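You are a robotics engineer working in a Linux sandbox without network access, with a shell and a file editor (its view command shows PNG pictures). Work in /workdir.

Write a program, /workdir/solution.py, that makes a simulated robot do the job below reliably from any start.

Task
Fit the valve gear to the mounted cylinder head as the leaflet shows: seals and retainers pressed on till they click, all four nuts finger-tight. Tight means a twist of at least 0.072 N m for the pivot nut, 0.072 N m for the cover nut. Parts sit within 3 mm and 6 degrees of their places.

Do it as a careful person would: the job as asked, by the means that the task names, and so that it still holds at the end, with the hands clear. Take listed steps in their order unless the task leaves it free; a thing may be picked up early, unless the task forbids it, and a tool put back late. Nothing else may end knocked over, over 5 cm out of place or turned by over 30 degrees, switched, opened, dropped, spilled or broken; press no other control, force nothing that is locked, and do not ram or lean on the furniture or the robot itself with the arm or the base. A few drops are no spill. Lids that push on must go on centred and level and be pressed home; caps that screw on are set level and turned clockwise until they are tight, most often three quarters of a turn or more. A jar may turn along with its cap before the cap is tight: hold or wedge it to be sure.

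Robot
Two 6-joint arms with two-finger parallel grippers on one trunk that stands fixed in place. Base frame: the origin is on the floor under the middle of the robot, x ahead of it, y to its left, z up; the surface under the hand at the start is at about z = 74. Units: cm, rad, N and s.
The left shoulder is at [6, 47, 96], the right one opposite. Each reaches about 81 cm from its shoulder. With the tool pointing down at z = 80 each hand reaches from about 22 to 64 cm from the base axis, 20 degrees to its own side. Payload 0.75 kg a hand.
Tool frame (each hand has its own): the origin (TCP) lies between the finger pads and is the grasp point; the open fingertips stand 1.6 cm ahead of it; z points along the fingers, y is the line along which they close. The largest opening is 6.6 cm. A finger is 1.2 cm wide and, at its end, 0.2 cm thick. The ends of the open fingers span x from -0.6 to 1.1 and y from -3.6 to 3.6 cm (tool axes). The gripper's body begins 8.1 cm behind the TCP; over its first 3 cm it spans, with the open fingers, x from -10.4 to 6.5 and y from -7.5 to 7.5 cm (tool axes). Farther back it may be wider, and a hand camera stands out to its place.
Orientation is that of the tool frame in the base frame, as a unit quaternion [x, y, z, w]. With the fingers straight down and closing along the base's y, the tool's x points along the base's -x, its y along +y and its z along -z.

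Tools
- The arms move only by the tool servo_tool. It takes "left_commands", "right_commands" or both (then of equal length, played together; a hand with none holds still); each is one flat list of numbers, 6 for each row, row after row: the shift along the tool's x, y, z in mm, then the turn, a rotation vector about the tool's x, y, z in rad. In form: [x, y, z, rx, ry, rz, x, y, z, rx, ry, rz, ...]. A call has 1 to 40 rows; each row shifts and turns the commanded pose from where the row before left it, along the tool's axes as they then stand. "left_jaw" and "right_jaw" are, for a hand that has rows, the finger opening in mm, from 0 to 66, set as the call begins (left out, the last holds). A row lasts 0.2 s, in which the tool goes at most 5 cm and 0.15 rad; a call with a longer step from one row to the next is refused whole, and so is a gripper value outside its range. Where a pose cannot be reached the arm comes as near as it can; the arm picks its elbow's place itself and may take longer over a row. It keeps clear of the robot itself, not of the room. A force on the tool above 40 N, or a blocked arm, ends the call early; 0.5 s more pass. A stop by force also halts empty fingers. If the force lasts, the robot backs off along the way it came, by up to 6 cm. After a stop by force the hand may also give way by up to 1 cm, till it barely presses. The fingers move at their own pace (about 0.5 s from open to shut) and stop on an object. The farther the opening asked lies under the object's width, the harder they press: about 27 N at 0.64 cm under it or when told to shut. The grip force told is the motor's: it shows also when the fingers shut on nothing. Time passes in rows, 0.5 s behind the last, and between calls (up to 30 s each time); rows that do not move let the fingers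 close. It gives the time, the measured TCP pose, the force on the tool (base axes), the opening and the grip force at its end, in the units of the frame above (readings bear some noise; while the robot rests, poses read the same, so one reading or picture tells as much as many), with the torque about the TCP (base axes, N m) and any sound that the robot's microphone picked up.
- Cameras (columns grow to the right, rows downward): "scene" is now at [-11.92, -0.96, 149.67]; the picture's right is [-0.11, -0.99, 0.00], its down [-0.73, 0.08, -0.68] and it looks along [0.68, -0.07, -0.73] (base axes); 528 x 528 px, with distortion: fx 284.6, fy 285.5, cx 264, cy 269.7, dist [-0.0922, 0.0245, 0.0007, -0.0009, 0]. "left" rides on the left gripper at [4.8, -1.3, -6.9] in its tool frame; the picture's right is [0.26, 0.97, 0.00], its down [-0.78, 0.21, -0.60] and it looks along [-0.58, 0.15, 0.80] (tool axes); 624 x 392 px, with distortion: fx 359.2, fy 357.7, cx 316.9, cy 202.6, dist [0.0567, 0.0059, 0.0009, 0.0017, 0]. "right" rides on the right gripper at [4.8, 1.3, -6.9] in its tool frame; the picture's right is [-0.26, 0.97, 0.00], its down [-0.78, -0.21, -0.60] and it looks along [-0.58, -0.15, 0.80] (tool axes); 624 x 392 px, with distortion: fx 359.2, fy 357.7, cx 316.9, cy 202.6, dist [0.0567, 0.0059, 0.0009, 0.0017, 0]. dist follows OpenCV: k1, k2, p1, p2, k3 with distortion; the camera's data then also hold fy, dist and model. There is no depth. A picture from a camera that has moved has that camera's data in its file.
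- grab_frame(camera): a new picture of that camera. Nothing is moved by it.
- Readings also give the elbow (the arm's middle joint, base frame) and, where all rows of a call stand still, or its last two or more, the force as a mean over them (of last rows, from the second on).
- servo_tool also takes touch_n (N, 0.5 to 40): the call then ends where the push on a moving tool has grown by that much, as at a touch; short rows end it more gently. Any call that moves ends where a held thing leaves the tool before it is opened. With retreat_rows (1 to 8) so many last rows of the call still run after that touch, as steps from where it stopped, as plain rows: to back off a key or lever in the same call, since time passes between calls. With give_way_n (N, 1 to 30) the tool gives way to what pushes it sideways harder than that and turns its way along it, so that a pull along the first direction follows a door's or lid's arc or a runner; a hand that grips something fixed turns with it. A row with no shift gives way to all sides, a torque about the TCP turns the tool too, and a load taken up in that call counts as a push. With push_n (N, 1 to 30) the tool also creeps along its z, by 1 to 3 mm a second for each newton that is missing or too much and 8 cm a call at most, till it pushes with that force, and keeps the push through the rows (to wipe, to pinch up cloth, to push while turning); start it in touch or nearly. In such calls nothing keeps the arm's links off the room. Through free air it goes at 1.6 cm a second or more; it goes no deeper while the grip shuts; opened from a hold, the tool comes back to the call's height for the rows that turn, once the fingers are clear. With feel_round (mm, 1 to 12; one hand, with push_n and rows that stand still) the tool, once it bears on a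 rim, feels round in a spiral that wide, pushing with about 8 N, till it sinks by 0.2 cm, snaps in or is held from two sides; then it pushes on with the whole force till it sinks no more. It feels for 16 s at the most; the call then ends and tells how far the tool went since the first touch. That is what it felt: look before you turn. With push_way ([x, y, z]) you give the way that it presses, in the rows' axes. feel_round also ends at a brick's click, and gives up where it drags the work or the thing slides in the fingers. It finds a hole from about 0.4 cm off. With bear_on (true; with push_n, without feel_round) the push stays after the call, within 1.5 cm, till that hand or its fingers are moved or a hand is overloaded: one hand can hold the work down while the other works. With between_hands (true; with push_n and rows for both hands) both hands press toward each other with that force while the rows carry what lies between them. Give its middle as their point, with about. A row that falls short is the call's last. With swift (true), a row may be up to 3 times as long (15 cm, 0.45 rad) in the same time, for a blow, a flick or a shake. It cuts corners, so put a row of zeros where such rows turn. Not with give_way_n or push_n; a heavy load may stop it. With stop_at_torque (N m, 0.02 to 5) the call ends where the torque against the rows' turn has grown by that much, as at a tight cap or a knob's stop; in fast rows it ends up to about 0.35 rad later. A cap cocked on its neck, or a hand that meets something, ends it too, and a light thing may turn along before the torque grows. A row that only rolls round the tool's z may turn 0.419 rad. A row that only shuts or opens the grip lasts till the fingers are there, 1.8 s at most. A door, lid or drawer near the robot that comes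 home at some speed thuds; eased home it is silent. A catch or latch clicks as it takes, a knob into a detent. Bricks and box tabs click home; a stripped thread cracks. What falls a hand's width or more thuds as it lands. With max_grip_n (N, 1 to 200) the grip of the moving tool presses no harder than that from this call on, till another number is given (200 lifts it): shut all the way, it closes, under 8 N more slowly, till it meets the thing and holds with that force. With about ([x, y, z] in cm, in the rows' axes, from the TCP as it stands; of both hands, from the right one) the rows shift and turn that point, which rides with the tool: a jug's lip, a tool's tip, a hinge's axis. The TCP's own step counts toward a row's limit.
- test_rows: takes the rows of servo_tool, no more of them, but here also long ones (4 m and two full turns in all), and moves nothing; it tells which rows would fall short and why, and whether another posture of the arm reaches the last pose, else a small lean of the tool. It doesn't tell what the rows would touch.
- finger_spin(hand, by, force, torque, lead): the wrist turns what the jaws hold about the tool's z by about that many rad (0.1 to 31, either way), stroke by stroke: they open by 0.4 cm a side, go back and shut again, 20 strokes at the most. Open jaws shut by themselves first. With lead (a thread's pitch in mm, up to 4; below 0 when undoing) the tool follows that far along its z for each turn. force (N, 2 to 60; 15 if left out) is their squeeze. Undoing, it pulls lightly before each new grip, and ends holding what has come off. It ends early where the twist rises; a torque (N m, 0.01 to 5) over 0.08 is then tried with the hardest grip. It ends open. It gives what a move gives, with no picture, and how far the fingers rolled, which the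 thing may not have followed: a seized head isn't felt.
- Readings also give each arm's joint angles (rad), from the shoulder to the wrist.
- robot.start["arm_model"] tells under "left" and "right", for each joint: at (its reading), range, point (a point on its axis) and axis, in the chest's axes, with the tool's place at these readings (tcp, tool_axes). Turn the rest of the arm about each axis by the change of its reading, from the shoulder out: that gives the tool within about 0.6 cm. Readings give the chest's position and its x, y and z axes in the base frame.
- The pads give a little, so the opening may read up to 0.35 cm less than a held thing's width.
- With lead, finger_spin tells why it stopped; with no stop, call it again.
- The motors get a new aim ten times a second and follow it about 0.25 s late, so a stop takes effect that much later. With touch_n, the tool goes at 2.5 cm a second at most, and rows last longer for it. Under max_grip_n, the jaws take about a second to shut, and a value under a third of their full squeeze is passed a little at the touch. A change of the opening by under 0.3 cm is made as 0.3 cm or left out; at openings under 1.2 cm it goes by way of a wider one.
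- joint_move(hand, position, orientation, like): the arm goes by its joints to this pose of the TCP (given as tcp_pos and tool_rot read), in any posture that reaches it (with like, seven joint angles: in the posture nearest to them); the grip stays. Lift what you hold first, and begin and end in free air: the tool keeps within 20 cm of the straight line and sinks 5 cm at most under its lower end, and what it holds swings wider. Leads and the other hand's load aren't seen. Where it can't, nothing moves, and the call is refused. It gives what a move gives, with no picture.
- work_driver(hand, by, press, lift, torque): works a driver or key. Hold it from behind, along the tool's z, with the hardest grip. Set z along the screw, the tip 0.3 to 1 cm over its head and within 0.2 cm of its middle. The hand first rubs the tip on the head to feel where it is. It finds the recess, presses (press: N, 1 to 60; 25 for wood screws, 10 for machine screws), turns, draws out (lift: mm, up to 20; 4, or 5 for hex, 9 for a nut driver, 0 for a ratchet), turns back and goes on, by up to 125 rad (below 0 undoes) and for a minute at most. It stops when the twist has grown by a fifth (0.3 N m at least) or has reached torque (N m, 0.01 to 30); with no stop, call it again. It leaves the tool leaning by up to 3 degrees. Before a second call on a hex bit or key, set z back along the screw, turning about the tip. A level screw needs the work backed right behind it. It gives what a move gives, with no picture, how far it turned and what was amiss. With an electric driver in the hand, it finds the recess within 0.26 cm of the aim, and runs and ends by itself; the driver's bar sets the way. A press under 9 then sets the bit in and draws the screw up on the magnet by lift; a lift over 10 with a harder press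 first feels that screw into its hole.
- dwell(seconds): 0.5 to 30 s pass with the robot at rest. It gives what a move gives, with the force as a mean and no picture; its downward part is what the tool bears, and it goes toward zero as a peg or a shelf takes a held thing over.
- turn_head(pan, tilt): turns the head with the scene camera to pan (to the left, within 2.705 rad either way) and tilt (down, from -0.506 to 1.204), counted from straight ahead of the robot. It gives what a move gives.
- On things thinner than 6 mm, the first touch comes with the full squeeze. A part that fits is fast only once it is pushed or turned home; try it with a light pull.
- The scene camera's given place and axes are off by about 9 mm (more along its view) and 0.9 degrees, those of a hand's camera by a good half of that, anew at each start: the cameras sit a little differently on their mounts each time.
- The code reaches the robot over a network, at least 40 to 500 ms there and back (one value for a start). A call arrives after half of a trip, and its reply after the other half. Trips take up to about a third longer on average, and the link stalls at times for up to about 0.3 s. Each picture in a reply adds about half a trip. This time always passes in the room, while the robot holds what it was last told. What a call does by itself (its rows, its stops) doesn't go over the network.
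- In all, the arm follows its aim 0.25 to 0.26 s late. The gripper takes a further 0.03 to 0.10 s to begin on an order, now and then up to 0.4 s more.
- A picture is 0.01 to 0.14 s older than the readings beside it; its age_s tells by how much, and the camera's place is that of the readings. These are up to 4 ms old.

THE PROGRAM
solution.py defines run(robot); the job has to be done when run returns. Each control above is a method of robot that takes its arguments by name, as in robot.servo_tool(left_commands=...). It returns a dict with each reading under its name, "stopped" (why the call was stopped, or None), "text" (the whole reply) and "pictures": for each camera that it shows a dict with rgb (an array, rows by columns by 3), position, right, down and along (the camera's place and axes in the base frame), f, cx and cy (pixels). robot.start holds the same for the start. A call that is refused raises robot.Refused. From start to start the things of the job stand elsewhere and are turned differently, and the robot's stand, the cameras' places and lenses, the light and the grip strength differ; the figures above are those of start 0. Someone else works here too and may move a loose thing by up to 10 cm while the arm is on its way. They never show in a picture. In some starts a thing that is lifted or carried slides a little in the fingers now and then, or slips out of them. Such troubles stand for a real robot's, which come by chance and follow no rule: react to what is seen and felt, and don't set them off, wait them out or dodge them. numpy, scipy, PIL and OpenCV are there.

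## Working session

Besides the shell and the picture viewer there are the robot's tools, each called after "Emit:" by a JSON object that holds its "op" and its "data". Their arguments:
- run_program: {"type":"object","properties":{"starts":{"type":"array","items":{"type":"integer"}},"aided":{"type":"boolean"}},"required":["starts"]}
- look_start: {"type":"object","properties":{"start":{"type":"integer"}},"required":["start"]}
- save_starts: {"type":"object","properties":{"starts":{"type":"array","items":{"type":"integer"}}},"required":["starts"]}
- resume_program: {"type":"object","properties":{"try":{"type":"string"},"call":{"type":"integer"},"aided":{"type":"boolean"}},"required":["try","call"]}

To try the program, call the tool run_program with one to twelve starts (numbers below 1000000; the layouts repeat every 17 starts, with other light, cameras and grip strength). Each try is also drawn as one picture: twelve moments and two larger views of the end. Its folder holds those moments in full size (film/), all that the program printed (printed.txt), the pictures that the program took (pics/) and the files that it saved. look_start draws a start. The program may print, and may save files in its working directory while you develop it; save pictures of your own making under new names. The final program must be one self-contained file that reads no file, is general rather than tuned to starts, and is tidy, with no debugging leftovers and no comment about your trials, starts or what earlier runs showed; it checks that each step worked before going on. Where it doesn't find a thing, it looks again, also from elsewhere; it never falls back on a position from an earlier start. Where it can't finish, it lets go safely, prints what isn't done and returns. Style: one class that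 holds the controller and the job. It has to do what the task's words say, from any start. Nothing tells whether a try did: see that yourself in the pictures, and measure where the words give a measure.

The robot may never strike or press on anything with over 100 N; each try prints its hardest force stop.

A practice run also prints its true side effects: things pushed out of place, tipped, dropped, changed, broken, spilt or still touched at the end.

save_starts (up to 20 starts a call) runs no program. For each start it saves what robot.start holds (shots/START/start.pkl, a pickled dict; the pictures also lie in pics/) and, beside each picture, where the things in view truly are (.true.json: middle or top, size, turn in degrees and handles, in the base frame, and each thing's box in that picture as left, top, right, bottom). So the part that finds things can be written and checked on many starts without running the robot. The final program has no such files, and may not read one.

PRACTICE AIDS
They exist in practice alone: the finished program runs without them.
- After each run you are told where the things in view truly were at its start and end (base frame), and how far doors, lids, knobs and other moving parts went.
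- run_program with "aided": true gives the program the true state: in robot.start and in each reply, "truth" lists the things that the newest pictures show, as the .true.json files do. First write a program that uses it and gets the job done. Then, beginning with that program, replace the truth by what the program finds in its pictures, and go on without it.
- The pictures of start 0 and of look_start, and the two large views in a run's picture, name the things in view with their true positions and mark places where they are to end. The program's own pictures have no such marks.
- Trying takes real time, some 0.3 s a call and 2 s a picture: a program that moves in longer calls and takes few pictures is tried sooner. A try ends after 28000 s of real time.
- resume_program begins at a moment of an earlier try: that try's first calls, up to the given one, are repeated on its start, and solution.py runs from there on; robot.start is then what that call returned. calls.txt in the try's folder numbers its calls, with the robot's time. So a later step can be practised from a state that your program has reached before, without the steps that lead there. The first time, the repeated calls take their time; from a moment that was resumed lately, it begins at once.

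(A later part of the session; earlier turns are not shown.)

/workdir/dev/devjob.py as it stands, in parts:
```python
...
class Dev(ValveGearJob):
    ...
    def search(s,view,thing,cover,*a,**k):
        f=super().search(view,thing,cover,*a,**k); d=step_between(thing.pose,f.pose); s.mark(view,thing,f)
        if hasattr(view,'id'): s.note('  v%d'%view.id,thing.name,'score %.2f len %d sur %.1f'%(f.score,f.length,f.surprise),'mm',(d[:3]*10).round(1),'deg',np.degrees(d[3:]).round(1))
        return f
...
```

```bash
cd /workdir; cat src/h_act.py
```

```text
    # ---------------------------------------------------------------- taking and leaving

    def aim_at(self, arm, point, distance, heading, tilt, over):
        """The tool's pose at which its camera has the point at this distance, just past the fingertips."""
        axes = tool_axes(heading, tilt, over)
        way = axes @ arm.mount[:3, :3] @ unit(np.array([0, 0.12, 1]))
        return pose(point - way * distance - axes @ arm.mount[:3, 3], axes=axes)

    def widest(self, tool, width, thing):
        """The widest useful opening that keeps the fingers off the neighbours."""
        spares = (2.4, 1.8, 1.3)
        return width + next((spare for spare in spares if self.clearance(tool, width + spare, thing) > 0.6), 0.9)

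    def locate(self, arm, thing, around=0.0):
        """Sights a thing from close by, a rod with its stand, and also what stands so far around it."""
        view, target = self.look(arm), thing.base or thing
        if thing.base:
            target.form = stand_form([rod.offset[1, 3] for rod in self.things if rod.base is target])
        if not self.sight(view, target, 0.65 * usual_score(target.name)):
            self.forget(target)
            self.lost_at = thing.pose[:3, 3]
            raise Trouble(f"the {thing.name} is no longer where it was")
        for other in self.things:
            apart = norm((other.pose - thing.pose)[:2, 3]) - other.form.radius
            if other is not target and not other.base and other.name != "leaflet" and apart < around:
                self.sight(view, other, 0.8 * usual_score(other.name))

    def pick(self, thing, plan):
        """Closes in on a thing by sight, takes it and lifts it."""
        arm, hold = plan.arm, plan.hold
        grip = inv(thing.pose) @ plan.start @ hold.take

        def grasp(rise=0.0):
            return shifted(thing.pose @ grip, (rise + self.dip_of(thing.pose @ grip, hold.span)) * UP)

        self.travel(arm, self.stand_off(arm, grasp(), thing), max(hold.span + 2, 3.5))
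        self.locate(arm, thing, 4 + thing.form.radius)
        aside = step_between(self.tool(arm), grasp())
        if norm(aside[3:]) > 12 * DEG or self.reach_cost(arm, thing, thing.pose, grip, hold.span, 0.06) == math.inf:
            raise Trouble(f"the {thing.name} lies otherwise than it seemed from afar")
        self.slide(arm, grasp(1.3), opening=self.widest(grasp(), hold.span, thing))
        self.locate(arm, thing)
        self.slide(arm, grasp(0.4), speed=0.6)
        self.settle(arm, grasp(), 0.09, 0.09, tries=7)
        self.grip(arm, 0, 5, max_grip_n=SQUEEZE.get(thing.name, 200))
        self.note("gripped", thing.name, arm.opening, arm.squeeze)
        self.forget(thing)
        if abs(arm.opening - hold.width) > 0.4:
            self.grip(arm, hold.span + 0.9)
            self.things.append(self.new_thing(thing.name, thing.pose, 1.0))
            raise Trouble(f"the fingers missed the {thing.name}")
        tool, tip = self.tool(arm), pose([0, 0, 1.4])
        slip = np.kron(np.eye(2), tool[:3, :3].T) @ step_between(tool @ tip, thing.pose @ grip @ tip) * [1, 0, 1, 0, 1, 0]
        arm.holds = Record(thing=thing, hold=hold, place=nudged(tip, slip) @ inv(tip) @ inv(hold.place))
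        self.slide(arm, shifted(tool, self.rise_of(thing) * UP), speed=0.7, free=False)

    def back_off(self, arm, rise=1.5):
        """Draws the empty hand up and back from where it worked."""
        tool, best = self.tool(arm), (-math.inf, None)
        for up, back in ((rise + 1, 3), (rise + 3, 0), (1, rise + 3), (rise + 1, 1), (0, rise + 2), (1, 1)):
            goal = shifted(tool, up * UP - back * tool[:3, 2])
            path = self.line(arm, [goal])
            if path is not None:
                room = min(self.clearance(blend(tool, goal, share), arm.opening, limit=0.6) for share in (0.2, 0.4, 0.7, 1))
                best = max(best, (room + 0.01 * (up + back), path), key=lambda row: row[0])
        self.glide(arm, best[1] or [arm.q - [0, 0.06, 0, 0, 0, 0]], 1.2, free=False)

    def in_hand(self, view):
        """Finds how the held thing lies between the fingers; tells whether the picture shows it."""
        held, best = view.arm.holds, None
        tool, scale = self.tool(view.arm, view.q), min(held.thing.form.radius, 2)
        held.thing.pose = tool @ held.place
        carry = carried_to(held.thing.pose[:3, 3], apply(tool, [0, 0, 1.4]))
        for shift, swing in ((0.1, 1.5), (0.4, 6.0), (0.5, 15.0)):
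            spread = np.r_[shift, 0.03, shift, np.array([0.5, swing, 0.5]) * DEG * scale]
            found = self.search(view, held.thing, carry @ spread_along(tool, spread) @ carry.T)
            if best is None or found.score > best.score + 0.08:
                best = found
            if best.score > (0.6 if swing < 2 else 0.5) and best.surprise < 3:
                break
        if best.score > 0.35:
            held.place = inv(tool) @ best.pose
        return best.score > 0.35

    def sight_head(self, view):
        """The head's pose as this view shows it, past the thing in the hand."""
        held = view.arm.holds
        if held:
            view.held = [view.held[0], (held.thing.form, inv(view.arm.mount) @ held.place)]
        found = self.sight(view, self.head, 0.3)
        view.held = view.held[:1]
        return found.pose if found else self.head.pose

    def let_go(self, arm, spare=0.7):
        held, arm.holds = arm.holds, None
        self.grip(arm, held.hold.width + spare)

    def set_down(self, arm, place):
        """Stands the held thing on the table."""
        held = arm.holds

        def goal(rise):
            tool = shifted(place, rise * UP) @ inv(held.place)
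            return shifted(tool, self.dip_of(tool, held.hold.width) * UP)

        self.travel(arm, goal(2.0))
        self.in_hand(self.look(arm))
        self.slide(arm, goal(0.4), speed=0.6)
        self.slide(arm, goal(-0.1), speed=0.2, free=False)
        self.let_go(arm, 0.9)
        self.things.append(self.new_thing(held.thing.name, place, 0.5))
        self.back_off(arm)

    def put_aside(self, arm):
        """Stands the held thing on a free place of the bench, however it now lies in the fingers."""
        held = arm.holds
        self.in_hand(self.look(arm))
        rows = [(strain + 0.03 * norm((place - held.thing.pose)[:2, 3]), place) for turns in self.free_poses(held.thing)
                for strain, place in self.choices(arm, inv(held.place), turns, rise=2.0)[:3]]
        _, place = self.cheapest(sorted(rows, key=lambda row: row[0]),
                                 lambda at: self.reach_cost(arm, held.thing, at, inv(held.place), held.hold.width, -0.3))
        if place is None:
            raise Trouble(f"there is no place for the {held.thing.name}")
        self.set_down(arm, place)

    # ------------------------------------------------------------------------- fitting

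    @staticmethod
    def goal(arm, z, aside=(0, 0), yaw=0.0):
        """The tool's pose at which the held part stands over its seat at this height."""
        held = arm.holds
        return held.head @ shifted(held.seated, [*aside, z - held.seated[2, 3]]) @ pose(yaw=yaw) @ inv(held.place)

    def height(self, arm):
        return (inv(arm.holds.head) @ self.tool(arm) @ arm.holds.place)[2, 3]

    def take_aim(self, arm):
        view = self.look(arm)
        if not self.in_hand(view):
            raise Trouble(f"the {arm.holds.thing.name} does not show between the fingers")
        arm.holds.head = self.sight_head(view)

    def leave_on(self, spot, offset):
        """Notes that a seat now has a part, which has this pose in the head's frame."""
        self.forget(spot.part)
        spot.part = self.new_thing(spot.name, self.head.pose @ offset)
        spot.part.seat, spot.part.base, spot.part.offset = spot, self.head, offset
        self.things.append(spot.part)

    def pass_gate(self, arm, gate, depth, tight):
        """Eases the held part past a stud's tip, a step or a hole's rim; tells whether it went."""
        for attempt in range(8):
            aside = level(attempt * 2.4)[:2] * 0.06 * math.sqrt(max(attempt - 1, 0))
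            self.slide(arm, self.goal(arm, gate + 0.4, aside), speed=0.5, free=not tight)
            self.settle(arm, self.goal(arm, gate + 0.3, aside), 0.06, 0.25, arm.holds.place[:3, 3], tries=3, free=False)
            self.state(arm, "over %.2f" % gate)
            if attempt or tight:
                self.wiggle(arm, self.goal(arm, gate - 0.25, aside), 0.09, 4)
            else:
                self.slide(arm, self.goal(arm, gate - 0.15, aside), speed=0.15, free=False)
            self.slide(arm, self.goal(arm, gate - depth, aside), speed=0.15, free=False)
            self.take_aim(arm)
            self.state(arm, "past")
            if self.height(arm) < gate - 0.6 * depth:
                return True
            self.slide(arm, self.goal(arm, gate + 0.6), speed=0.5, free=False)
            self.take_aim(arm)
        return False

    def bring_over(self, arm, spot, end):
        """Carries the held part to just above what leads it to its seat."""
        held = arm.holds
        held.head, held.seated = self.head.pose, inv(self.head.pose) @ end
        self.travel(arm, self.goal(arm, spot.entry + 1.3))
        self.take_aim(arm)
        self.slide(arm, self.goal(arm, spot.entry + 0.7), speed=0.6)
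        self.take_aim(arm)

    def put_on(self, arm, spot, end):
        """Leads the held part down to its seat, or as near to it as the fingers can go, and lets go."""
        held = arm.holds
        self.bring_over(arm, spot, end)
        lowest = self.depth_for(self.head.pose @ held.seated, inv(held.place), held.hold.width - 0.2, spot)[0]
        if lowest > spot.gates[-1]:
            raise Trouble(f"the {spot.name} has shifted too far in the fingers")
        lowest = min(lowest, spot.gates[-1] - 0.55)
        self.sounds.clear()
        for gate in spot.gates:
            if not self.pass_gate(arm, gate, 0.55, gate != spot.entry):
                raise Trouble(f"the {spot.name} does not go on")
        while self.height(arm) > lowest + 0.25:
            was = self.height(arm)
            self.slide(arm, self.goal(arm, max(was - 1.0, lowest)), speed=0.25, free=False)
            self.state(arm, "down")
            if was - self.height(arm) < 0.4 * min(was - lowest, 1.0):
                break
        self.let_go(arm)
        self.leave_on(spot, held.seated)
        self.back_off(arm, 1.5 if spot.name in PRESSED else 3)
        if spot.name in PRESSED:
            self.press(spot)

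    def press(self, spot):
        """Presses a part down with both fingertips, harder and harder, till it clicks."""
        arm, axes = self.plan_press(spot)
        self.travel(arm, pressing_pose(spot, self.head.pose, axes, spot.entry + 1.2), 2.6)
        head = self.sight_head(self.look(arm))
        top = pressing_pose(spot, head, axes, spot.place[2, 3])
        self.slide(arm, pressing_pose(spot, head, axes, spot.entry + 0.5), speed=0.6, opening=PRESSED[spot.name][1], pause=4)
        self.slide(arm, shifted(top, 0.7 * UP), speed=0.3, free=False)
        self.settle(arm, shifted(top, 0.5 * UP), 0.07, 0.3, tries=3, free=False)
        self.slide(arm, top, speed=0.2, free=False)
        for force in (6, 12, 18, 24, 30 + 4 * min(spot.efforts, 2)):
            if self.clicked() or not self.slide(arm, top, push=-force * UP):
                break
            self.note("    press", force, step_between(top, self.tool(arm))[:3] * 10, arm.force, arm.opening)
        spot.done, spot.efforts = self.clicked(), spot.efforts + 1
        self.slide(arm, shifted(top, 0.5 * UP), speed=0.3, free=False)
        self.slide(arm, pressing_pose(spot, head, axes, spot.entry + 0.3), speed=0.6, free=False)
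        self.back_off(arm, 2)

    def clicked(self):
        return "snap" in self.sounds or "click" in self.sounds

    # ---------------------------------------------------------------------------- nuts

    def start_nut(self, arm, spot, end):
        """Sets the held nut on its stud and turns it till the thread holds it against a light pull."""
        held = arm.holds
        self.bring_over(arm, spot, end)
        for attempt in range(8):
            aside = level(attempt * 2.4)[:2] * 0.06 * math.sqrt(max(attempt - 1, 0))
            self.slide(arm, self.goal(arm, spot.entry + 0.4, aside), speed=0.5)
            self.settle(arm, self.goal(arm, spot.entry + 0.3, aside), 0.05, 0.25, held.place[:3, 3], tries=4, free=False)
            self.wiggle(arm, self.goal(arm, spot.leave - 0.2, aside), 0.07 if attempt else 0.03, 3)
            self.state(arm, "on")
            self.slide(arm, *(self.goal(arm, spot.leave - 0.25, aside, -angle * DEG) for angle in range(10, 61, 10)),
                       speed=2.5, free=False)
            self.state(arm, "turned")
            self.slide(arm, self.goal(arm, spot.leave + 0.6, aside, -60 * DEG), speed=0.15, free=False)
            self.take_aim(arm)
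            self.state(arm, "pulled")
            if self.height(arm) < spot.leave + 0.27:
                self.slide(arm, self.goal(arm, spot.leave, aside, -60 * DEG), speed=0.3, free=False)
                self.let_go(arm, 0.9)
                self.leave_on(spot, shifted(held.seated, (spot.leave - spot.place[2, 3]) * UP) @ pose(yaw=-60 * DEG))
                self.back_off(arm, 1.0)
                return
            self.slide(arm, *(self.goal(arm, spot.entry + 0.8, yaw=-angle * DEG) for angle in range(60, -1, -10)), speed=3)
            self.take_aim(arm)
        raise Trouble(f"the {spot.name} does not take the thread")

    def tighten(self, spot):
        """Turns a started nut stroke by stroke, till it stands still and its corners force a firm grip apart."""
        nut, (*_, flats, width, _) = spot.part, grips_of(spot.name)[0]
        plan = self.plan_strokes(spot, width)
        arm, head, z, trim, misses = plan.arm, self.head.pose, nut.offset[2, 3], 0.0, 0
        self.note("STROKES", arm.name, np.degrees([plan.tilt, plan.first, plan.last]), plan.over)

        def at(heading, rise=0.0):
            return shifted(stroke_pose(spot, head, z, heading, plan.tilt, plan.over), (trim + rise) * UP)

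        def swing_to(heading, **options):
            now = plan.first + wrap(yaw_of(self.tool(arm) @ inv(at(plan.first))) + 1) - 1
            headings = np.linspace(now, heading, int(abs(heading - now) / (8 * DEG)) + 2)[1:]
            self.slide(arm, *map(at, headings), speed=4, free=False, **options)
            return arm.opening

        first, doubtful = plan.first - (plan.first - yaw_of(nut.pose) - flats + 5 * DEG) % (60 * DEG) + 5 * DEG, False
        self.travel(arm, at(first, 1.8), width + 1.1)
        head = self.sight_head(self.look(arm))
        self.slide(arm, at(first, 0.3), speed=0.5)
        for stroke in range(70):
            self.settle(arm, at(first), 0.12, 0.17, turned=3 * DEG, tries=4, free=False)
            stops = [first - angle * DEG for angle in ((2, 15, 30, 45) if doubtful else (25,))]
            stops = [heading for heading in stops if heading > plan.last] + [plan.last]
            widths = [swing_to(stops[0], opening=0, pause=6, max_grip_n=24 if doubtful else 16), *map(swing_to, stops[1:])]
            self.grip(arm, width + 1.0, 2)
            if doubtful or max(widths) > width + 0.03 or min(widths) < width - 0.3 or stroke % 6 == 0:
                self.note("   stroke", stroke, np.array(widths), z, trim, arm.force)
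            if min(widths) < width - 0.3 or max(widths) > width + 0.28:
                trim, misses = trim + (0.1 if min(widths) > width - 0.3 else -0.1), misses + 1
                if abs(trim) > 0.45 or misses > 12:
                    raise Trouble(f"the fingers keep missing the {spot.name}")
            elif doubtful and np.max(widths - np.minimum.accumulate(widths)) > 0.07:
                spot.efforts += 1
                break
            else:
                doubtful = max(widths) > width + 0.03
                z = max(z - PITCH * (first - plan.last) / (2 * math.pi), spot.place[2, 3])
            first = plan.first
            swing_to(first)
        self.leave_on(spot, shifted(nut.offset, (z - nut.offset[2, 3]) * UP))
        self.slide(arm, at(plan.last, 1.2), speed=0.6, free=False)
        self.back_off(arm, 1)

    # ------------------------------------------------------------------------- checking

    def side_views(self, thing):
        """Rows of (arm, tool pose) from which a thing's height on the head shows, the best first."""
        point, rows = apply(thing.pose, [0, 0, thing.form.corners[:, 2].max() - 0.5]), []
        for arm, swerve, tilt, distance in itertools.product(self.arms, np.arange(-1.2, 1.3, 0.4), (5, 20), (16, 21)):
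            heading = bearing(point - arm.links.shoulder) + swerve
            tool = self.aim_at(arm, point, distance + thing.form.radius, heading, tilt * DEG, 0)
            if self.strain(arm, tool) < 3 and self.clearance(tool, 6.6) >= 1.5:
                view = Record(**{**vars(arm.view), "pose": tool @ arm.mount, "held": [(fingers_form(6.6), inv(arm.mount))]})
                edge = outline(view, thing.form, thing.pose, self.blockers(view, thing))
                turning = np.abs(self.joints_for(arm, tool) - arm.q).max()
                rows.append((edge.weights @ np.abs(edge.jacobian[:, 2]) * (0.3 if arm.parked else 1 - 0.1 * turning), arm, tool))
        chosen = []
        for _, arm, tool in sorted(rows, key=lambda row: -row[0]):
            if all(norm(step_between(tool, other)[3:]) > 0.7 for _, other in chosen):
                chosen.append((arm, tool))
        return chosen

    def inspect(self, spot):
        """Looks at a seat from the side; its part's pose in the head's frame, seated or caught higher up, or None."""
        thing, best = spot.part, None
        seated = pose(spot.place[:3, 3], yaw_of(thing.offset))
        spread = [0.1, 0.1, 0.15, 0.05, 0.05, 0.1 if PERIOD[spot.name] else 0.001]
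        for count, (arm, tool) in enumerate(self.side_views(thing)[:3]):
            self.travel(arm, tool, 6.6)
            view = self.look(arm)
            head, others = self.sight_head(view), self.blockers(view, thing)
            self.read_colours(view)
            fits = [fit(view, thing.form, head @ seated @ pose(rise * UP, yaw), spread, others, reach=4, tries=8)
                    for rise in np.arange(0, spot.entry + 0.3 - spot.place[2, 3], 0.3)
                    for yaw in (np.arange(4) * 15 * DEG if "nut" in spot.name else (0,))]
            for found in fits:
                found.offset = inv(head) @ found.pose
                found.sure = found.score * self.tinted(view, spot.name, found.pose, others)
                found.sure += 0.05 * self.is_seated(spot, found.offset)
            found = max(fits, key=lambda f: f.sure)
            self.inspected(view, spot, head, fits, found)
            best = found if best is None or found.sure > best.sure else best
            if best.sure > (0.55 if self.is_seated(spot, best.offset) or count or "nut" in spot.name else 0.9):
                break
        return best.offset if best and best.sure > 0.35 else None

    def tinted(self, view, name, place, others):
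        """Up to 1, how well the pixels in which a part should show have its tint."""
        if name not in LOOKS or LOOKS[name][0] == "steel":
            return 1.0
        points = apply(place, self.clouds[name][::3])
        u, v = np.round(project(view, points[sees(view, points, [(self.forms[name], place), *others])])).astype(int).T
        return min(0.4 + swell(view.tints[LOOKS[name][0]], 1)[v, u].sum() / (len(u) + 1) / LOOKS[name][1], 1.0)

    @staticmethod
    def is_seated(spot, offset):
        miss = step_between(spot.place, offset)
        turned = abs(wrap(yaw_of(offset), spot.period)) if spot.period else 0
        return bool(norm(miss[:2]) < 0.25 and abs(miss[2]) < 0.3 and lean_of(offset) < 5.5 * DEG and turned < 4.5 * DEG)
```

```bash
cd /workdir; cat src/i_find.py src/j_job.py; cat dev/devjob.py dev/go.sh
```

```text
    # ------------------------------------------------------------------------- finding

    def spot_in_scene(self, view, name, places, spread, reach):
        """The best fit of a big thing in the scene camera's picture, from these first guesses."""
        form, fits = self.forms[name], []
        for start in sweep(view, form, places, reach, keep=12):
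            foot = on_plane(view, project(view, apply(start, form.centre)), TABLE + form.centre[2])
            guess = pose(foot - about_z(yaw_of(start)) @ form.centre, yaw_of(start))
            fits.append(fit(view, form, guess, spread, reach=5))
        return max(fits, key=lambda f: f.score * min(f.length, 100))

    def find_head(self):
        """Finds the cylinder head, and the leaflet behind it, with the scene camera."""
        for pan, tilt, yaws in ((None, None, 20), (0, 0.85, 60), (0.35, 0.9, 180), (-0.35, 0.9, 180)):
            if pan is not None:
                self.call("turn_head", pan=pan, tilt=tilt)
            view = view_of(self.robot.grab_frame(camera="scene")["pictures"]["scene"], upright=False)
            places = [pose([x, y, TABLE], yaw * DEG) for x in (36, 48, 60) for y in range(-36, 37, 12)
                      for yaw in range(-yaws, yaws + 1, 20)]
            found = self.spot_in_scene(view, "head", places, [1.5, 1.5, 1.0, 0.02, 0.02, 0.2], 26)
            if found.score > 0.6:
                break
        else:
            raise Trouble("the cylinder head is not in sight")
        place = pose([*found.pose[:2, 3], TABLE], yaw_of(found.pose))
        view.pose = place @ inv(found.pose) @ view.pose
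        places = [place @ pose([x, y, 0], yaw * DEG) for x in (22, 30) for y in (-12, 0, 12) for yaw in range(-20, 21, 4)]
        board = self.spot_in_scene(view, "leaflet", places, [2.0, 2.0, 0.3, 0.01, 0.01, 0.1], 24)
        self.head = self.new_thing("head", place)
        self.things = [self.head] + [self.new_thing("leaflet", board.pose)] * (board.score > 0.55)
        self.note("head", place[:2, 3], found.score, "leaflet", board.pose[:2, 3], board.score)

    def learn_arm(self, arm):
        """Looks at the head from several sides, to find the camera's mount and what the arm's readings miss."""
        middle, views = apply(self.head.pose, 9 * UP), []
        radial = bearing(middle - arm.links.shoulder)
        for distance, swerve, tilt, over, opening in ((34, 0, 10, 0, 6.6), (26, -0.5, 38, 1, 4.5), (22, 0.6, 35, 1, 6.6),
                                                      (24, 0.5, 15, 0, 6.6), (24, -0.4, 20, 0, 3.5), (28, 0.9, 30, 1, 5.5),
                                                      (28, 0.2, 25, 0, 2.5)):
            goals = [self.aim_at(arm, middle, distance + more * (1 - over) / 2, radial + swerve * arm.side,
                                 (tilt + more) * DEG, over) for more in range(0, 40, 4)]
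            goal = next((goal for goal in goals if self.strain(arm, goal) < 3), None)
            if goal is not None:
                self.travel(arm, goal, opening)
                views.append(self.look(arm))
            if len(views) >= 4 and self.find_mount(arm, views):
                break
        else:
            raise Trouble(f"the {arm.name} camera does not show the fingers")
        for least in (0.6, 0.5):
            views = [view for view in views if not self.sight(view, self.head, least)]
        if not any(s.arm is arm for s in self.sightings):
            raise Trouble(f"the {arm.name} camera does not show the head")

    def coverage(self, view):
        """How well a view shows each spot of the table."""
        spots = self.table.reshape(-1, 3)
        tall = [(thing.form, thing.pose) for thing in self.things if thing.name in ("head", "cover", "stand", "leaflet")]
        clear = cv2.erode(sees(view, spots, margin=0.1).reshape(self.table.shape[:2]).astype(np.uint8), np.ones((3, 3)))
        seen = clear.ravel() > 0
        seen[seen] = sees(Record(**{**vars(view), "held": []}), spots[seen], tall)
        return seen * np.clip((42 - np.linalg.norm(spots - view.pose[:3, 3], axis=1)) / 12, 0, 1)

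    def list_lookouts(self):
        """Lays a grid over the table and lists the poses from which the hands can overlook it."""
        self.table = apply(self.head.pose, [[(x, y, 0.5) for y in range(-40, 41, 2)] for x in range(-26, 19, 2)])
        self.lookouts = []
        for arm in self.arms:
            view = Record(**{**vars(arm.view), "held": [(fingers_form(6.6), inv(arm.mount))]})
            for point, swerve, (tilt, over) in itertools.product(self.table[2::4, 2::4].reshape(-1, 3), (-0.8, 0, 0.8),
                                                                 ((35, 1), (50, 1), (0, 0))):
                tool = self.aim_at(arm, point, 29, bearing(point - arm.links.shoulder) + swerve, tilt * DEG, over)
                if self.strain(arm, tool) < 2 and tool[0, 3] > 20 and self.clearance(tool, 6.6, limit=3.0) >= 3.0:
                    view.pose = tool @ arm.mount
                    self.lookouts.append(Record(arm=arm, tool=tool, shows=self.coverage(view), used=0))

    def explore(self, interest, enough, looks):
        """Looks, so many times at most, where there is most of interest left to see, till that is enough."""
        for _ in range(looks):
            if enough(interest):
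                break
            self.lookouts.sort(key=lambda out: -out.shows @ interest * 0.4 ** out.used * (1 - 0.35 * out.arm.parked))
            lookout = next(out for out in self.lookouts if self.clearance(out.tool, 6.6) >= 1.5)
            lookout.used += 1
            self.travel(lookout.arm, lookout.tool, 6.6)
            view = self.look(lookout.arm)
            self.scan(view)
            interest = interest * (1 - 0.85 * self.coverage(view))
            self.note("explored", lookout.arm.name, interest.sum(), dict(self.wanted()))

    def read_colours(self, view):
        """Adds to a view its tints, and the pixels in which the bench, or what lies on it, can be seen."""
        view.open = view.valid & ~mask_of(view, view.held[0][0], view.pose @ view.held[0][1], 0.08)
        for thing in self.things:
            if thing.name in ("head", "leaflet", "stand") or thing.base:
                view.open &= ~mask_of(view, thing.form, thing.pose, 0.3)
        spots = np.round(project(view, self.table[3:-2].reshape(-1, 3))).astype(int)
        spots = spots[np.all((spots >= 0) & (spots < view.size), 1)]
        spots = spots[view.open[spots[:, 1], spots[:, 0]]]
        samples = view.smooth[spots[:, 1], spots[:, 0]]
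        for room in (2.5, 1.0):
            green, blue, _ = hues_of(samples, view.arm.bench)
            wooden = (np.abs(green) < 0.06 * room) & (np.abs(blue) < 0.15 * room)
            if wooden.sum() >= 15:
                view.arm.bench = np.median(samples[wooden], 0)
        view.tints = tints_of(view, view.arm.bench)

    def proposals(self, view, name, free):
        """The places on the bench round which there is enough of a thing's tint."""
        form, (tint, share, _) = self.forms[name], LOOKS[name]
        gap = 0.08 + form.radius / 14
        grid = apply(self.head.pose, np.stack(np.meshgrid(np.arange(-27, 19, gap), np.arange(-44, 44, gap), form.centre[2]), -1)[:, :, 0])
        pixels = project(view, grid).astype(np.float32)
        density = cv2.remap((view.tints[tint] & free).astype(np.float32), pixels[..., 0], pixels[..., 1], cv2.INTER_LINEAR)
        density = cv2.GaussianBlur(density, (0, 0), 0.6 * form.radius / gap)
        least = share * (0.06 if name in ("gasket", "sticks") else 0.2)
        peaks = np.argwhere((density == cv2.dilate(density, np.ones((11, 11)))) & (density > least))
        peaks = peaks[np.argsort(-density[peaks[:, 0], peaks[:, 1]])[:8]]
        return [grid[row, column] * [1, 1, 0] + TABLE * UP for row, column in peaks]

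    def judge(self, view, name, found, free):
        """Adds to a fit how sure it is: enough of the thing shows, it has its tints, and the bench lies round it."""
        form, (tint, share, usual) = self.forms[name], LOOKS[name]
        whole, corners = mask_of(view, form, found.pose, -0.04), project(view, apply(found.pose, form.corners))
        inner, ring = whole & free, swell(whole, 6) & ~swell(whole, 3) & free
        shown = np.all((corners > 0) & (corners < view.size), 1).mean() * inner.sum() / (whole.sum() + 1)
        tinted = view.tints[tint][inner].sum() / (inner.sum() + 1) / share
        alone = view.tints["bench"][ring].sum() / (ring.sum() + 1)
        found.name, found.mask, found.shown, found.tinted, found.alone = name, inner, shown, tinted, alone
        found.sure = found.score / usual * min(tinted, 1) * min(alone / 0.65, 1) * min(shown / 0.5, 0.6 + 0.4 * shown)
        for index, tint in MARKS.get(name, ()):
            mark = mask_of(view, shape(form.solids[index:index + 1]), found.pose, -0.04) & free
            found.sure *= min(0.75 + 0.8 * view.tints[tint][mark].sum() / (mark.sum() + 10), 1)
        return found

    def detect(self, view, name, point, free, others):
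        """The best fit of a thing near a point of the bench, with how sure it is."""
        form, period, loose = self.forms[name], PERIOD[name], name == "gasket"
        yaws = np.arange(0, period or 0.1, min(15 * DEG, 1.0 / form.radius))
        places = [pose(point + 0.5 * loose * UP - about_z(yaw) @ form.centre * [1, 1, 0], yaw) for yaw in yaws]
        reach = (0.4 + 0.5 * form.radius) * view.f / norm(point - view.pose[:3, 3])
        spread = [1.0, 1.0, 0.25 + 0.1 * loose, *[0.07 if loose else 0.015] * 2, 0.15 if period else 0.001]
        best = Record(name=name, sure=0.0)
        for start in sweep(view, form, places, reach, others, keep=2 + len(yaws) // 6):
            z = places[0][2, 3]
            middle = on_plane(view, project(view, apply(start, form.centre)), z + form.centre[2])
            guess = pose(middle - about_z(yaw_of(start)) @ form.centre, yaw_of(start))
            found = fit(view, form, guess, spread, others, reach=5, tries=12)
            best = max(best, self.judge(view, name, found, free), key=lambda f: f.sure)
        return best

    def detect_all(self, view, names):
        """The things of these kinds that a view shows on the bench."""
        self.read_colours(view)
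        hull = cv2.convexHull(np.argwhere(~swell(~(view.tints["bench"] & view.open), 4))[:, ::-1].astype(np.int32))
        if hull is None:
            return []
        free = view.open & (cv2.fillConvexPoly(np.zeros(view.open.shape, np.uint8), hull, 1) > 0)
        others, finds = [(self.head.form, self.head.pose)], []
        for group in (BIG, SMALL):
            rivals = [self.detect(view, name, point, free, others) for name in group if name in names
                      for point in self.proposals(view, name, free)]
            for found in sorted(rivals, key=lambda f: -f.sure - 0.1 * (f.name in ("plate", "rocker"))):
                if found.sure > 0.55 and (found.mask & free).sum() > 0.6 * found.mask.sum():
                    free = free & ~swell(found.mask, 2)
                    others.append((self.forms[found.name], found.pose))
                    finds.append(found)
        return finds

    def loose(self, name):
        return [thing for thing in self.things if thing.name == name and not thing.seat and thing.sure > SURE]

    def needed(self):
        return collections.Counter(spot.name for spot in self.seats if not spot.part)

    def wanted(self):
        """How many parts of each kind are still to be found."""
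        return self.needed() - collections.Counter({name: len(self.loose(name)) for name in self.needed()})

    def clash(self, first, second):
        """Whether two things cannot both be where they are believed to be."""
        apart = norm((apply(first.pose, first.form.centre) - apply(second.pose, second.form.centre))[:2])
        if first.name == second.name and (first.name in BIG or apart < 1.1):
            return True
        return ({first.name, second.name} != {"gasket", "sticks"}
                and gap_to(first.form, apply(inv(first.pose) @ second.pose, self.clouds[second.name])) < -0.05)

    def scan(self, view):
        """Brings the list of things on the bench up to date with a view."""
        self.sight(view, self.head, 0.55)
        names = [*self.needed(), "sticks"] + ["rack"] * ("rod" in self.wanted())
        finds = [self.new_thing(found.name, pose([*found.pose[:2, 3], TABLE + 0.5 * (found.name == "gasket")], yaw_of(found.pose)),
                                0.7, found.sure) for found in self.detect_all(view, names)]
        self.note("   finds", [(t.name, round(t.sure, 2)) for t in finds])
        for thing in [thing for thing in self.things if thing.name in LOOKS and not thing.seat]:
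            points = apply(thing.pose, thing.form.corners)
            plain = sees(view, points, self.blockers(view, thing), 0.3).all() and norm(points[0] - view.pose[:3, 3]) < 38
            if plain and not any(new.name == thing.name and norm((new.pose - thing.pose)[:2, 3]) < 1 for new in finds):
                thing.sure *= 0.7
                if thing.sure < 0.5:
                    self.forget(thing)
        for new in finds:
            rivals = [thing for thing in self.things if thing.name in LOOKS and not thing.seat and self.clash(new, thing)]
            if all(new.sure > rival.sure for rival in rivals):
                for rival in rivals:
                    self.forget(rival)
                self.things += self.unpack(view, new) if new.name == "rack" and new.sure > SURE else [new]

    def unpack(self, view, rack):
        """A rack as its stand and the rods that are still in it."""
        stand = self.new_thing("stand", rack.pose, 0.7)
        rods = [self.new_thing("rod", rack.pose @ pose([0, y, 0.4])) for y in (2, -2)]
        for rod in rods:
            rod.base, rod.offset = stand, inv(rack.pose) @ rod.pose
        rods.sort(key=lambda rod: -fit(view, rod.form, rod.pose, [0.2, 0.2, 0.2, 0.02, 0.02, 0.001]).score)
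        return [stand, *rods[:self.wanted()["rod"]]]

    def survey(self):
        spots = self.table[..., 0].size
        self.explore(np.ones(spots), lambda interest: not self.wanted() and interest.sum() < 0.2 * spots, 22)

    def seek(self, name):
        """Looks for what has gone astray, first round where it was lost, then all over the bench."""
        spots = self.table.reshape(-1, 3)
        if self.lost_at is not None:
            interest = np.exp(-np.sum((spots - self.lost_at)[:, :2] ** 2, 1) / 150) + 0.02
            self.lost_at = None
            self.explore(interest, lambda _: not self.wanted(), 6)
        self.explore(np.ones(len(spots)), lambda _: self.loose(name), 16)
        if not self.loose(name):
            raise Trouble(f"the {name} is nowhere to be seen")

    def get_ready(self):
        for arm in self.arms:
            self.sync(arm, arm.q)
        for arm in self.arms:
            self.park(arm)
        self.find_head()
        for arm in self.arms:
            self.learn_arm(arm)
        self.list_lookouts()

    # -------------------------------------------------------------------------- the work

    def carry(self, thing, spot, plan):
        self.show_plan(plan, thing)
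        self.tried = (plan.arm.name, plan.hold.kind)
        self.pick(thing, plan)
        if not plan.final:
            self.set_down(plan.arm, plan.end)
        elif "nut" in spot.name:
            self.start_nut(plan.arm, spot, plan.end)
        else:
            self.put_on(plan.arm, spot, plan.end)

    def fetch(self, spot):
        """Takes a part from the bench a step on toward its seat."""
        self.seek(spot.name)
        things = sorted(self.loose(spot.name), key=lambda thing: -thing.sure)[:self.needed()[spot.name]]
        for thing in sorted(things, key=lambda thing: -thing.pose[1, 3] * spot.place[1, 3]):
            plan = self.plan_carry(thing, spot)
            if plan:
                return self.carry(thing, spot, plan)
        raise Trouble(f"no hand can take the {spot.name}")

    def check(self, spot):
        """Inspects the part on a seat, and does what is still needed to get it home."""
        offset = self.inspect(spot)
        if offset is None:
            self.lost_at = spot.part.pose[:3, 3]
            self.forget(spot.part)
            raise Trouble(f"the {spot.name} is not on its seat")
        self.leave_on(spot, offset)
        if self.is_seated(spot, offset) and spot.efforts >= ("nut" in spot.name) + 2 * (spot.name in PRESSED):
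            spot.done = True
        elif "nut" in spot.name:
            self.tighten(spot)
        elif spot.name in PRESSED:
            self.press(spot)
        else:
            spot.part.base, spot.part.spread = None, np.array([0.3, 0.3, 0.3, 0.06, 0.06, spot.part.spread[5]])
            plan = self.plan_carry(spot.part, spot)
            if plan is None:
                raise Trouble(f"the {spot.name} is caught where no hand can take it")
            self.carry(spot.part, spot, plan)

    def recover(self, spot):
        """After a setback, frees the hands: what is still held goes back on the bench."""
        for arm in (arm for arm in self.arms if not arm.parked):
            held = arm.holds
            self.call("dwell", seconds=1.0)
            if held:
                offset = inv(self.head.pose) @ self.tool(arm) @ held.place
                over_seat = norm((offset - spot.place)[:2, 3]) < 1.2
                if arm.opening > 0.4 * held.hold.width:
                    rise = (spot.entry + 1.3 if over_seat else 3.4) - offset[2, 3]
                    self.slide(arm, shifted(self.tool(arm), max(rise, 0.1) * UP), speed=0.5, free=False)
                    self.put_aside(arm)
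                    continue
                arm.holds, self.lost_at = None, apply(self.head.pose, offset[:3, 3])
                if over_seat:
                    self.leave_on(spot, pose(spot.place[:3, 3], yaw_of(offset)))
            elif arm.squeeze > 3 and arm.opening > 0.2:
                self.grip(arm, arm.opening + 0.9)
            if self.clearance(self.tool(arm), arm.opening) < 1.5 or self.tool(arm)[2, 3] < TABLE + 5:
                self.back_off(arm)

    def install(self, spot):
        """Gets a part home on its seat, meeting whatever goes wrong on the way."""
        self.shunned.clear()
        upset = False
        for _ in range(24):
            try:
                self.tried = None
                (self.recover if upset else self.check if spot.part else self.fetch)(spot)
                upset = False
            except Trouble as trouble:
                print(f"{trouble}; trying again")
                self.note("TROUBLE", trouble)
                self.shunned[self.tried] += self.lost_at is None and "left the fingers" not in str(trouble)
                upset = True
            if spot.done and not upset:
                return
        raise Trouble(f"the {spot.name} could not be fitted")

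    def work(self):
        self.get_ready()
        self.survey()
        for spot in self.seats:
            self.install(spot)
        for arm in self.arms:
            self.park(arm)
import sys,time,os; sys.path.insert(0,'/workdir/dev')
from common import *
load(globals(),['a_geom.py','b_view.py','c_parts.py','d_arm.py'])
exec(compile(''.join(open('/workdir/src/'+f).read() for f in sorted(os.listdir('/workdir/src')) if f[0]>='e' and f.endswith('.py')),'job','exec'))
NAME={'stem seal':'seal','valve spring':'spring','spring retainer':'retainer','guide plate':'plate','push rod':'rod','rocker arm':'rocker','pivot nut':'pivot nut','cork gasket':'gasket','rocker cover':'cover','cover nut':'cover nut'}
def from_truth(t):
    n=NAME[t['name']]; yaw=(t['yaw']+90)*DEG; c=np.array(t['centre']); z=t['foot_top_z'][0]
    if n=='plate': c=c-level(yaw)*1.11
    if n=='gasket': z=c[2]-.1
    if n in('pivot nut','cover nut'): yaw=t['yaw']*DEG
    return n,pose([c[0],c[1],z],yaw)
class Loader(pickle.Unpickler):
    def find_class(s,m,n): return Record if n in('SimpleNamespace','Record') else super().find_class(m,n)
import types; sys.modules['rec']=types.ModuleType('rec'); sys.modules['rec'].Record=Record; Record.__module__='rec'
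class Counting:
    def __init__(s,robot,job): s.r=robot; s.j=job; s.start=robot.start; s.Refused=getattr(robot,'Refused',KeyError)
    def __getattr__(s,name):
        def f(**kw):
            s.j.ncall+=1; r=getattr(s.r,name)(**kw); s.j.truth=r.get('truth') or s.j.truth; s.last=r
            extra=[l for l in r['text'].split('\n') if not l.startswith(('left_','right_','chest','head pan','clock','right joints','left joints','stops so far'))]
            if extra and name!='grab_frame': s.j.note('  !!',name,str(extra)[:170])
            return r
        return f
class Dev(ValveGearJob):
    npic=0; ncall=0; truth=(); head0=None; PICS=True
    def __init__(s,robot):
        super().__init__(robot); s.robot=Counting(robot,s); s.truth=robot.start.get('truth',())
    def note(s,*a): print('%.0f #%d'%(s.reply['clock'],s.ncall),*[np.round(x,2) if isinstance(x,(float,np.ndarray)) else x for x in a],flush=True,file=open('log.txt','a'))
    def state(s,arm,tag):
        h=arm.holds; d=step_between(h.seated,inv(h.head)@s.tool(arm)@h.place); s.note('   ',tag,'mm',(d[:2]*10).round(1),'z',s.height(arm),'deg',np.degrees(d[3:]).round(1),'F',arm.force.round(0),'w',arm.opening,*([s.true_near(h.thing.name,s.tool(arm)@h.place)] if tag in('past','pulled') else []))
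    def look(s,arm):
        v=super().look(arm); r=s.robot.last; s.npic+=1; v.id=s.npic; v.marks=[]; v.label=''; s.dump(v)
        if s.head0 is None and s.head: s.head0=np.array([*(np.round((s.head.pose[:2,3]-[0,2])/5)*5+[0,2]),74])
        d=dict(picture=dict(r['pictures'][arm.name]),hand=arm.name,q=v.q,opening=v.opening,pose=v.pose,mount=arm.mount,truth=r.get('truth'),holds=arm.holds and (arm.holds.thing.name,arm.holds.place),things=[(t.name,t.pose) for t in s.things],bench=arm.bench)
        pickle.dump(d,open('v%03d.pkl'%v.id,'wb'))
        return v
    def dump(s,v): cv2.imwrite('v%03d.jpg'%v.id,draw(v,v.marks,1.5,label='%d %s'%(v.id,v.label),gamma=.8),[1,85])
    def mark(s,view,thing,f):
        if hasattr(view,'id'): view.marks.append(outline(view,thing.form,f.pose,s.blockers(view,thing)).pixels); view.label+=' %s %.2f'%(thing.name,f.score); s.dump(view)
    def search(s,view,thing,cover,*a,**k):
        f=super().search(view,thing,cover,*a,**k); d=step_between(thing.pose,f.pose); s.mark(view,thing,f)
        if hasattr(view,'id'): s.note('  v%d'%view.id,thing.name,'score %.2f len %d sur %.1f'%(f.score,f.length,f.surprise),'mm',(d[:3]*10).round(1),'deg',np.degrees(d[3:]).round(1))
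        return f
    def true_near(s,name,place):
        c=[t for t in s.truth if NAME.get(t['name'])==name]
        if not c: return 'TRUE -'
        t=min(c,key=lambda t:norm(t['centre'][:2]-place[:2,3])); p=from_truth(t)[1]
        return 'TRUE %s yaw %d tilt %d'%((p[:3,3]-s.head0).round(2),np.degrees(yaw_of(p)),t['tilt'])
    def inspected(s,view,spot,head,fits,f):
        s.mark(view,spot.part,f); seat=max([g for g in fits if s.is_seated(spot,g.offset)],key=lambda g:g.sure,default=None); rest=max([g for g in fits if not s.is_seated(spot,g.offset)],key=lambda g:g.sure,default=None)
        s.note('INSPECT v%d'%view.id,spot.name,'score %.2f sure %.2f len %d'%(f.score,f.sure,f.length),'seat %.2f other %.2f'%(seat.sure if seat else 0,rest.sure if rest else 0),f.offset[:3,3],'yaw %.0f tilt %.0f'%(np.degrees(yaw_of(f.offset)),np.degrees(lean_of(f.offset))),s.is_seated(spot,f.offset),s.true_near(spot.name,s.head.pose@spot.place))
    def show_plan(s,p,thing):
        over=p.hold.place[2,0]>0; hd=lambda P:round(np.degrees(bearing((P@p.hold.place)[:3,0]*(1 if over else -1))))
        s.note('PLAN',thing.name,thing.pose[:2,3],'%s t%d %s c%.1f at%s h%d>%d'%(p.arm.name,round(180-lean_of(p.hold.place)/DEG),'AB'[int(over)]+' skew'*(p.hold.span>p.hold.width),p.cost,apply(p.hold.place,[0,0,1.6])[:2].round(1),hd(p.start),hd(p.end)),'' if p.final else 'STAGE %s'%p.end[:2,3])
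    def install(s,spot):
        if spot.done: return
        s.save('%02d'%[id(x) for x in s.seats].index(id(spot))); super().install(spot); s.note('DONE',spot.name,s.true_near(spot.name,s.head.pose@spot.place))
    def glide(s,arm,path,speed=4.0,free=True,push=None,pause=0,**o):
        q0,a0,t0,lag=arm.q.copy(),arm.aim.copy(),s.reply['clock'],arm.lag.copy(); r=super().glide(arm,path,speed,free,push,pause,**o)
        pickle.dump(dict(arm=arm.name,q0=q0,a0=a0,path=np.array(path),aim=arm.aim,q1=arm.q,way=arm.way,free=free and push is None,ok=r,t0=t0,t1=s.reply['clock'],lag=lag,synced=arm.synced,holds=arm.holds and arm.holds.thing.name,by=sys._getframe(2).f_code.co_name,links=vars(arm.links)),open('moves.pkl','ab')); return r
    def tighten(s,spot):
        s.watch=spot; s.nw=0
        try: super().tighten(spot)
        finally: s.watch=None
    def send(s,arm,aims,opening=None,**o):
        r=super().send(arm,aims,opening,**o)
        if WATCH and getattr(s,'watch',None):
            s.nw+=1; T=inv(s.head.pose)@s.tool(arm); tip=apply(T,[0,0,1.6])
            s.note('      w','rows',len(aims),'tip',(tip-[*s.watch.place[:2,3],0]).round(2),'lean',round(180-lean_of(T)/DEG,1),'yaw',round(bearing(T[:3,0])/DEG),'F',arm.force.round(0),'w',arm.opening,arm.squeeze,s.true_near(s.watch.name,s.head.pose@s.watch.place))
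            if s.nw<WATCH: s.look(arm); s.note('       pic',s.npic)
        return r
    def recover(s,spot):
        s.ntr=getattr(s,'ntr',0)+1; s.save('t%02d'%s.ntr)
        if s.ntr>LIMIT: raise SystemError('too many troubles')
        super().recover(spot)
    def save(s,tag):
        keep=[a.view for a in s.arms]
        for a in s.arms: a.view=Record(**{k:vars(a.view)[k] for k in('f','centre','size','valid')})
        d={k:v for k,v in vars(s).items() if k not in('robot','reply','clouds')}
        pickle.dump(d,open('ck_%s.pkl'%tag,'wb')); s.note('CHECKPOINT',tag,'call',s.ncall)
        for a,v in zip(s.arms,keep): a.view=v
    @classmethod
    def resume(c,robot,path):
        s=c.__new__(c); vars(s).update(Loader(open(glob.glob(path)[0],'rb')).load()); s.robot=Counting(robot,s); s.reply=robot.start; s.ntr=0
        s.forms=part_forms(); s.clouds={n:cloud_of(f) for n,f in s.forms.items()}
        for t in s.things+[a.holds.thing for a in s.arms if a.holds]:
            if t.name!='stand': t.form=s.forms[t.name]
        return s
LIMIT=14; WATCH=0
def main(robot,resume=None,upto=17):
    import traceback
    J=Dev.resume(robot,'/workdir/runs/'+resume) if resume else Dev(robot)
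    try:
        if not resume: J.get_ready(); J.survey(); J.note('THINGS',[(t.name,round(t.sure,2)) for t in J.things])
        elif '/ck_t' in resume: J.recover(next(x for x in J.seats if not x.done))
        for spot in J.seats[:upto]: J.install(spot)
        for arm in J.arms: J.park(arm)
        J.note('FINISHED')
    except Exception: J.note('FAILED',traceback.format_exc()[-700:])
    J.note('cpu',time.process_time())
#!/bin/sh
# usage: go.sh [resume] [upto]
printf "import os; os.environ['OMP_NUM_THREADS']=os.environ['OPENBLAS_NUM_THREADS']='1'\nexec(open('/workdir/dev/devjob.py').read())\ncv2.setNumThreads(1)\ndef run(robot): main(robot,'%s',%s)\n" "$1" "${2:-17}" > /workdir/solution.py
```

```bash
cd /workdir; cat dev/ed.py; cat runs/02[5-8]*/log.txt | grep INSPECT | python3 -c "
import sys,re,collections
d=collections.defaultdict(list)
for l in sys.stdin:
    m=re.search(r'INSPECT v\d+ (.*?) score (\S+) sure (\S+) len (\d+) seat (\S+) other (\S+).*?(True|False) TRUE',l)
    if m: d[m[1],m[7]].append(float(m[3]))
for k in sorted(d): print(k,' '.join('%d'%(100*x) for x in sorted(d[k])))
"; grep -B6 "left the fingers" runs/02[4-8]*/log.txt | grep -E "gripped|left the fingers" | cut -c1-120
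```

```text
def sub(f,a,b):
    s=open('/workdir/src/'+f).read(); assert s.count(a)==1,(f,s.count(a),a); open('/workdir/src/'+f,'w').write(s.replace(a,b))
def between(f,a,b,new):
    """replace from the start of a up to (not including) b"""
    s=open('/workdir/src/'+f).read(); assert s.count(a)==1,(f,s.count(a),a); i=s.index(a); j=s.index(b,i+1) if b else len(s); open('/workdir/src/'+f,'w').write(s[:i]+new+s[j:])
('cover', 'False') 66 66 66 67 67 68 68 68 68 68 68 69 69 69 69 69 70 70 70 70 70 71 71 71 71 71 71 71 71 71 71 72 72 72 72 72 72 72 72 72 76 76 76 76 76 77 77 77 77 77 77 77 77 77 77 77 77 77 77 77 77 77 77 77 77 77 77 77 77 77 78 78 78 78 78 78 78 79
('cover', 'True') 68 75 83
('cover nut', 'False') 75 77 79 84 84 86
('cover nut', 'True') 81 82 83 84 85 89
('gasket', 'True') 57 64 78 80 81 83
('pivot nut', 'False') 81 84 84 85 85 85 90 91 91 91 92 93 94 94
('pivot nut', 'True') 38 73 78 86 87 88 89 89 90 90 90 90 93 93 95
('plate', 'True') 82 83 84 88 88 89 90 93
('rocker', 'True') 72 74 75 76 77 78 81 82 83 84 84 84 86 87
('rod', 'True') 69 72 77 78 78 81 83 84 84 84 85 87 88 90 91 92
('seal', 'True') 85 92 92
('spring', 'True') 69 71 72 74 74 74 75 77 77 77 78 78 79 80 82 83
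runs/028_start39/log.txt-1434 #658 gripped gasket 0.82 0.0
runs/028_start39/log.txt:1436 #659 TROUBLE the gasket has left the fingers
runs/028_start39/log.txt-1465 #671 gripped gasket 1.06 0.1
runs/028_start39/log.txt:1466 #672 TROUBLE the gasket has left the fingers
runs/028_start39/log.txt-1536 #696 gripped gasket 0.92 0.0
runs/028_start39/log.txt:1538 #697 TROUBLE the gasket has left the fingers
runs/028_start39/log.txt:1661 #762 TROUBLE the cover has left the fingers
runs/028_start47/log.txt-787 #390 gripped rocker 1.6 24.9
runs/028_start47/log.txt:789 #391 TROUBLE the rocker has left the fingers
```

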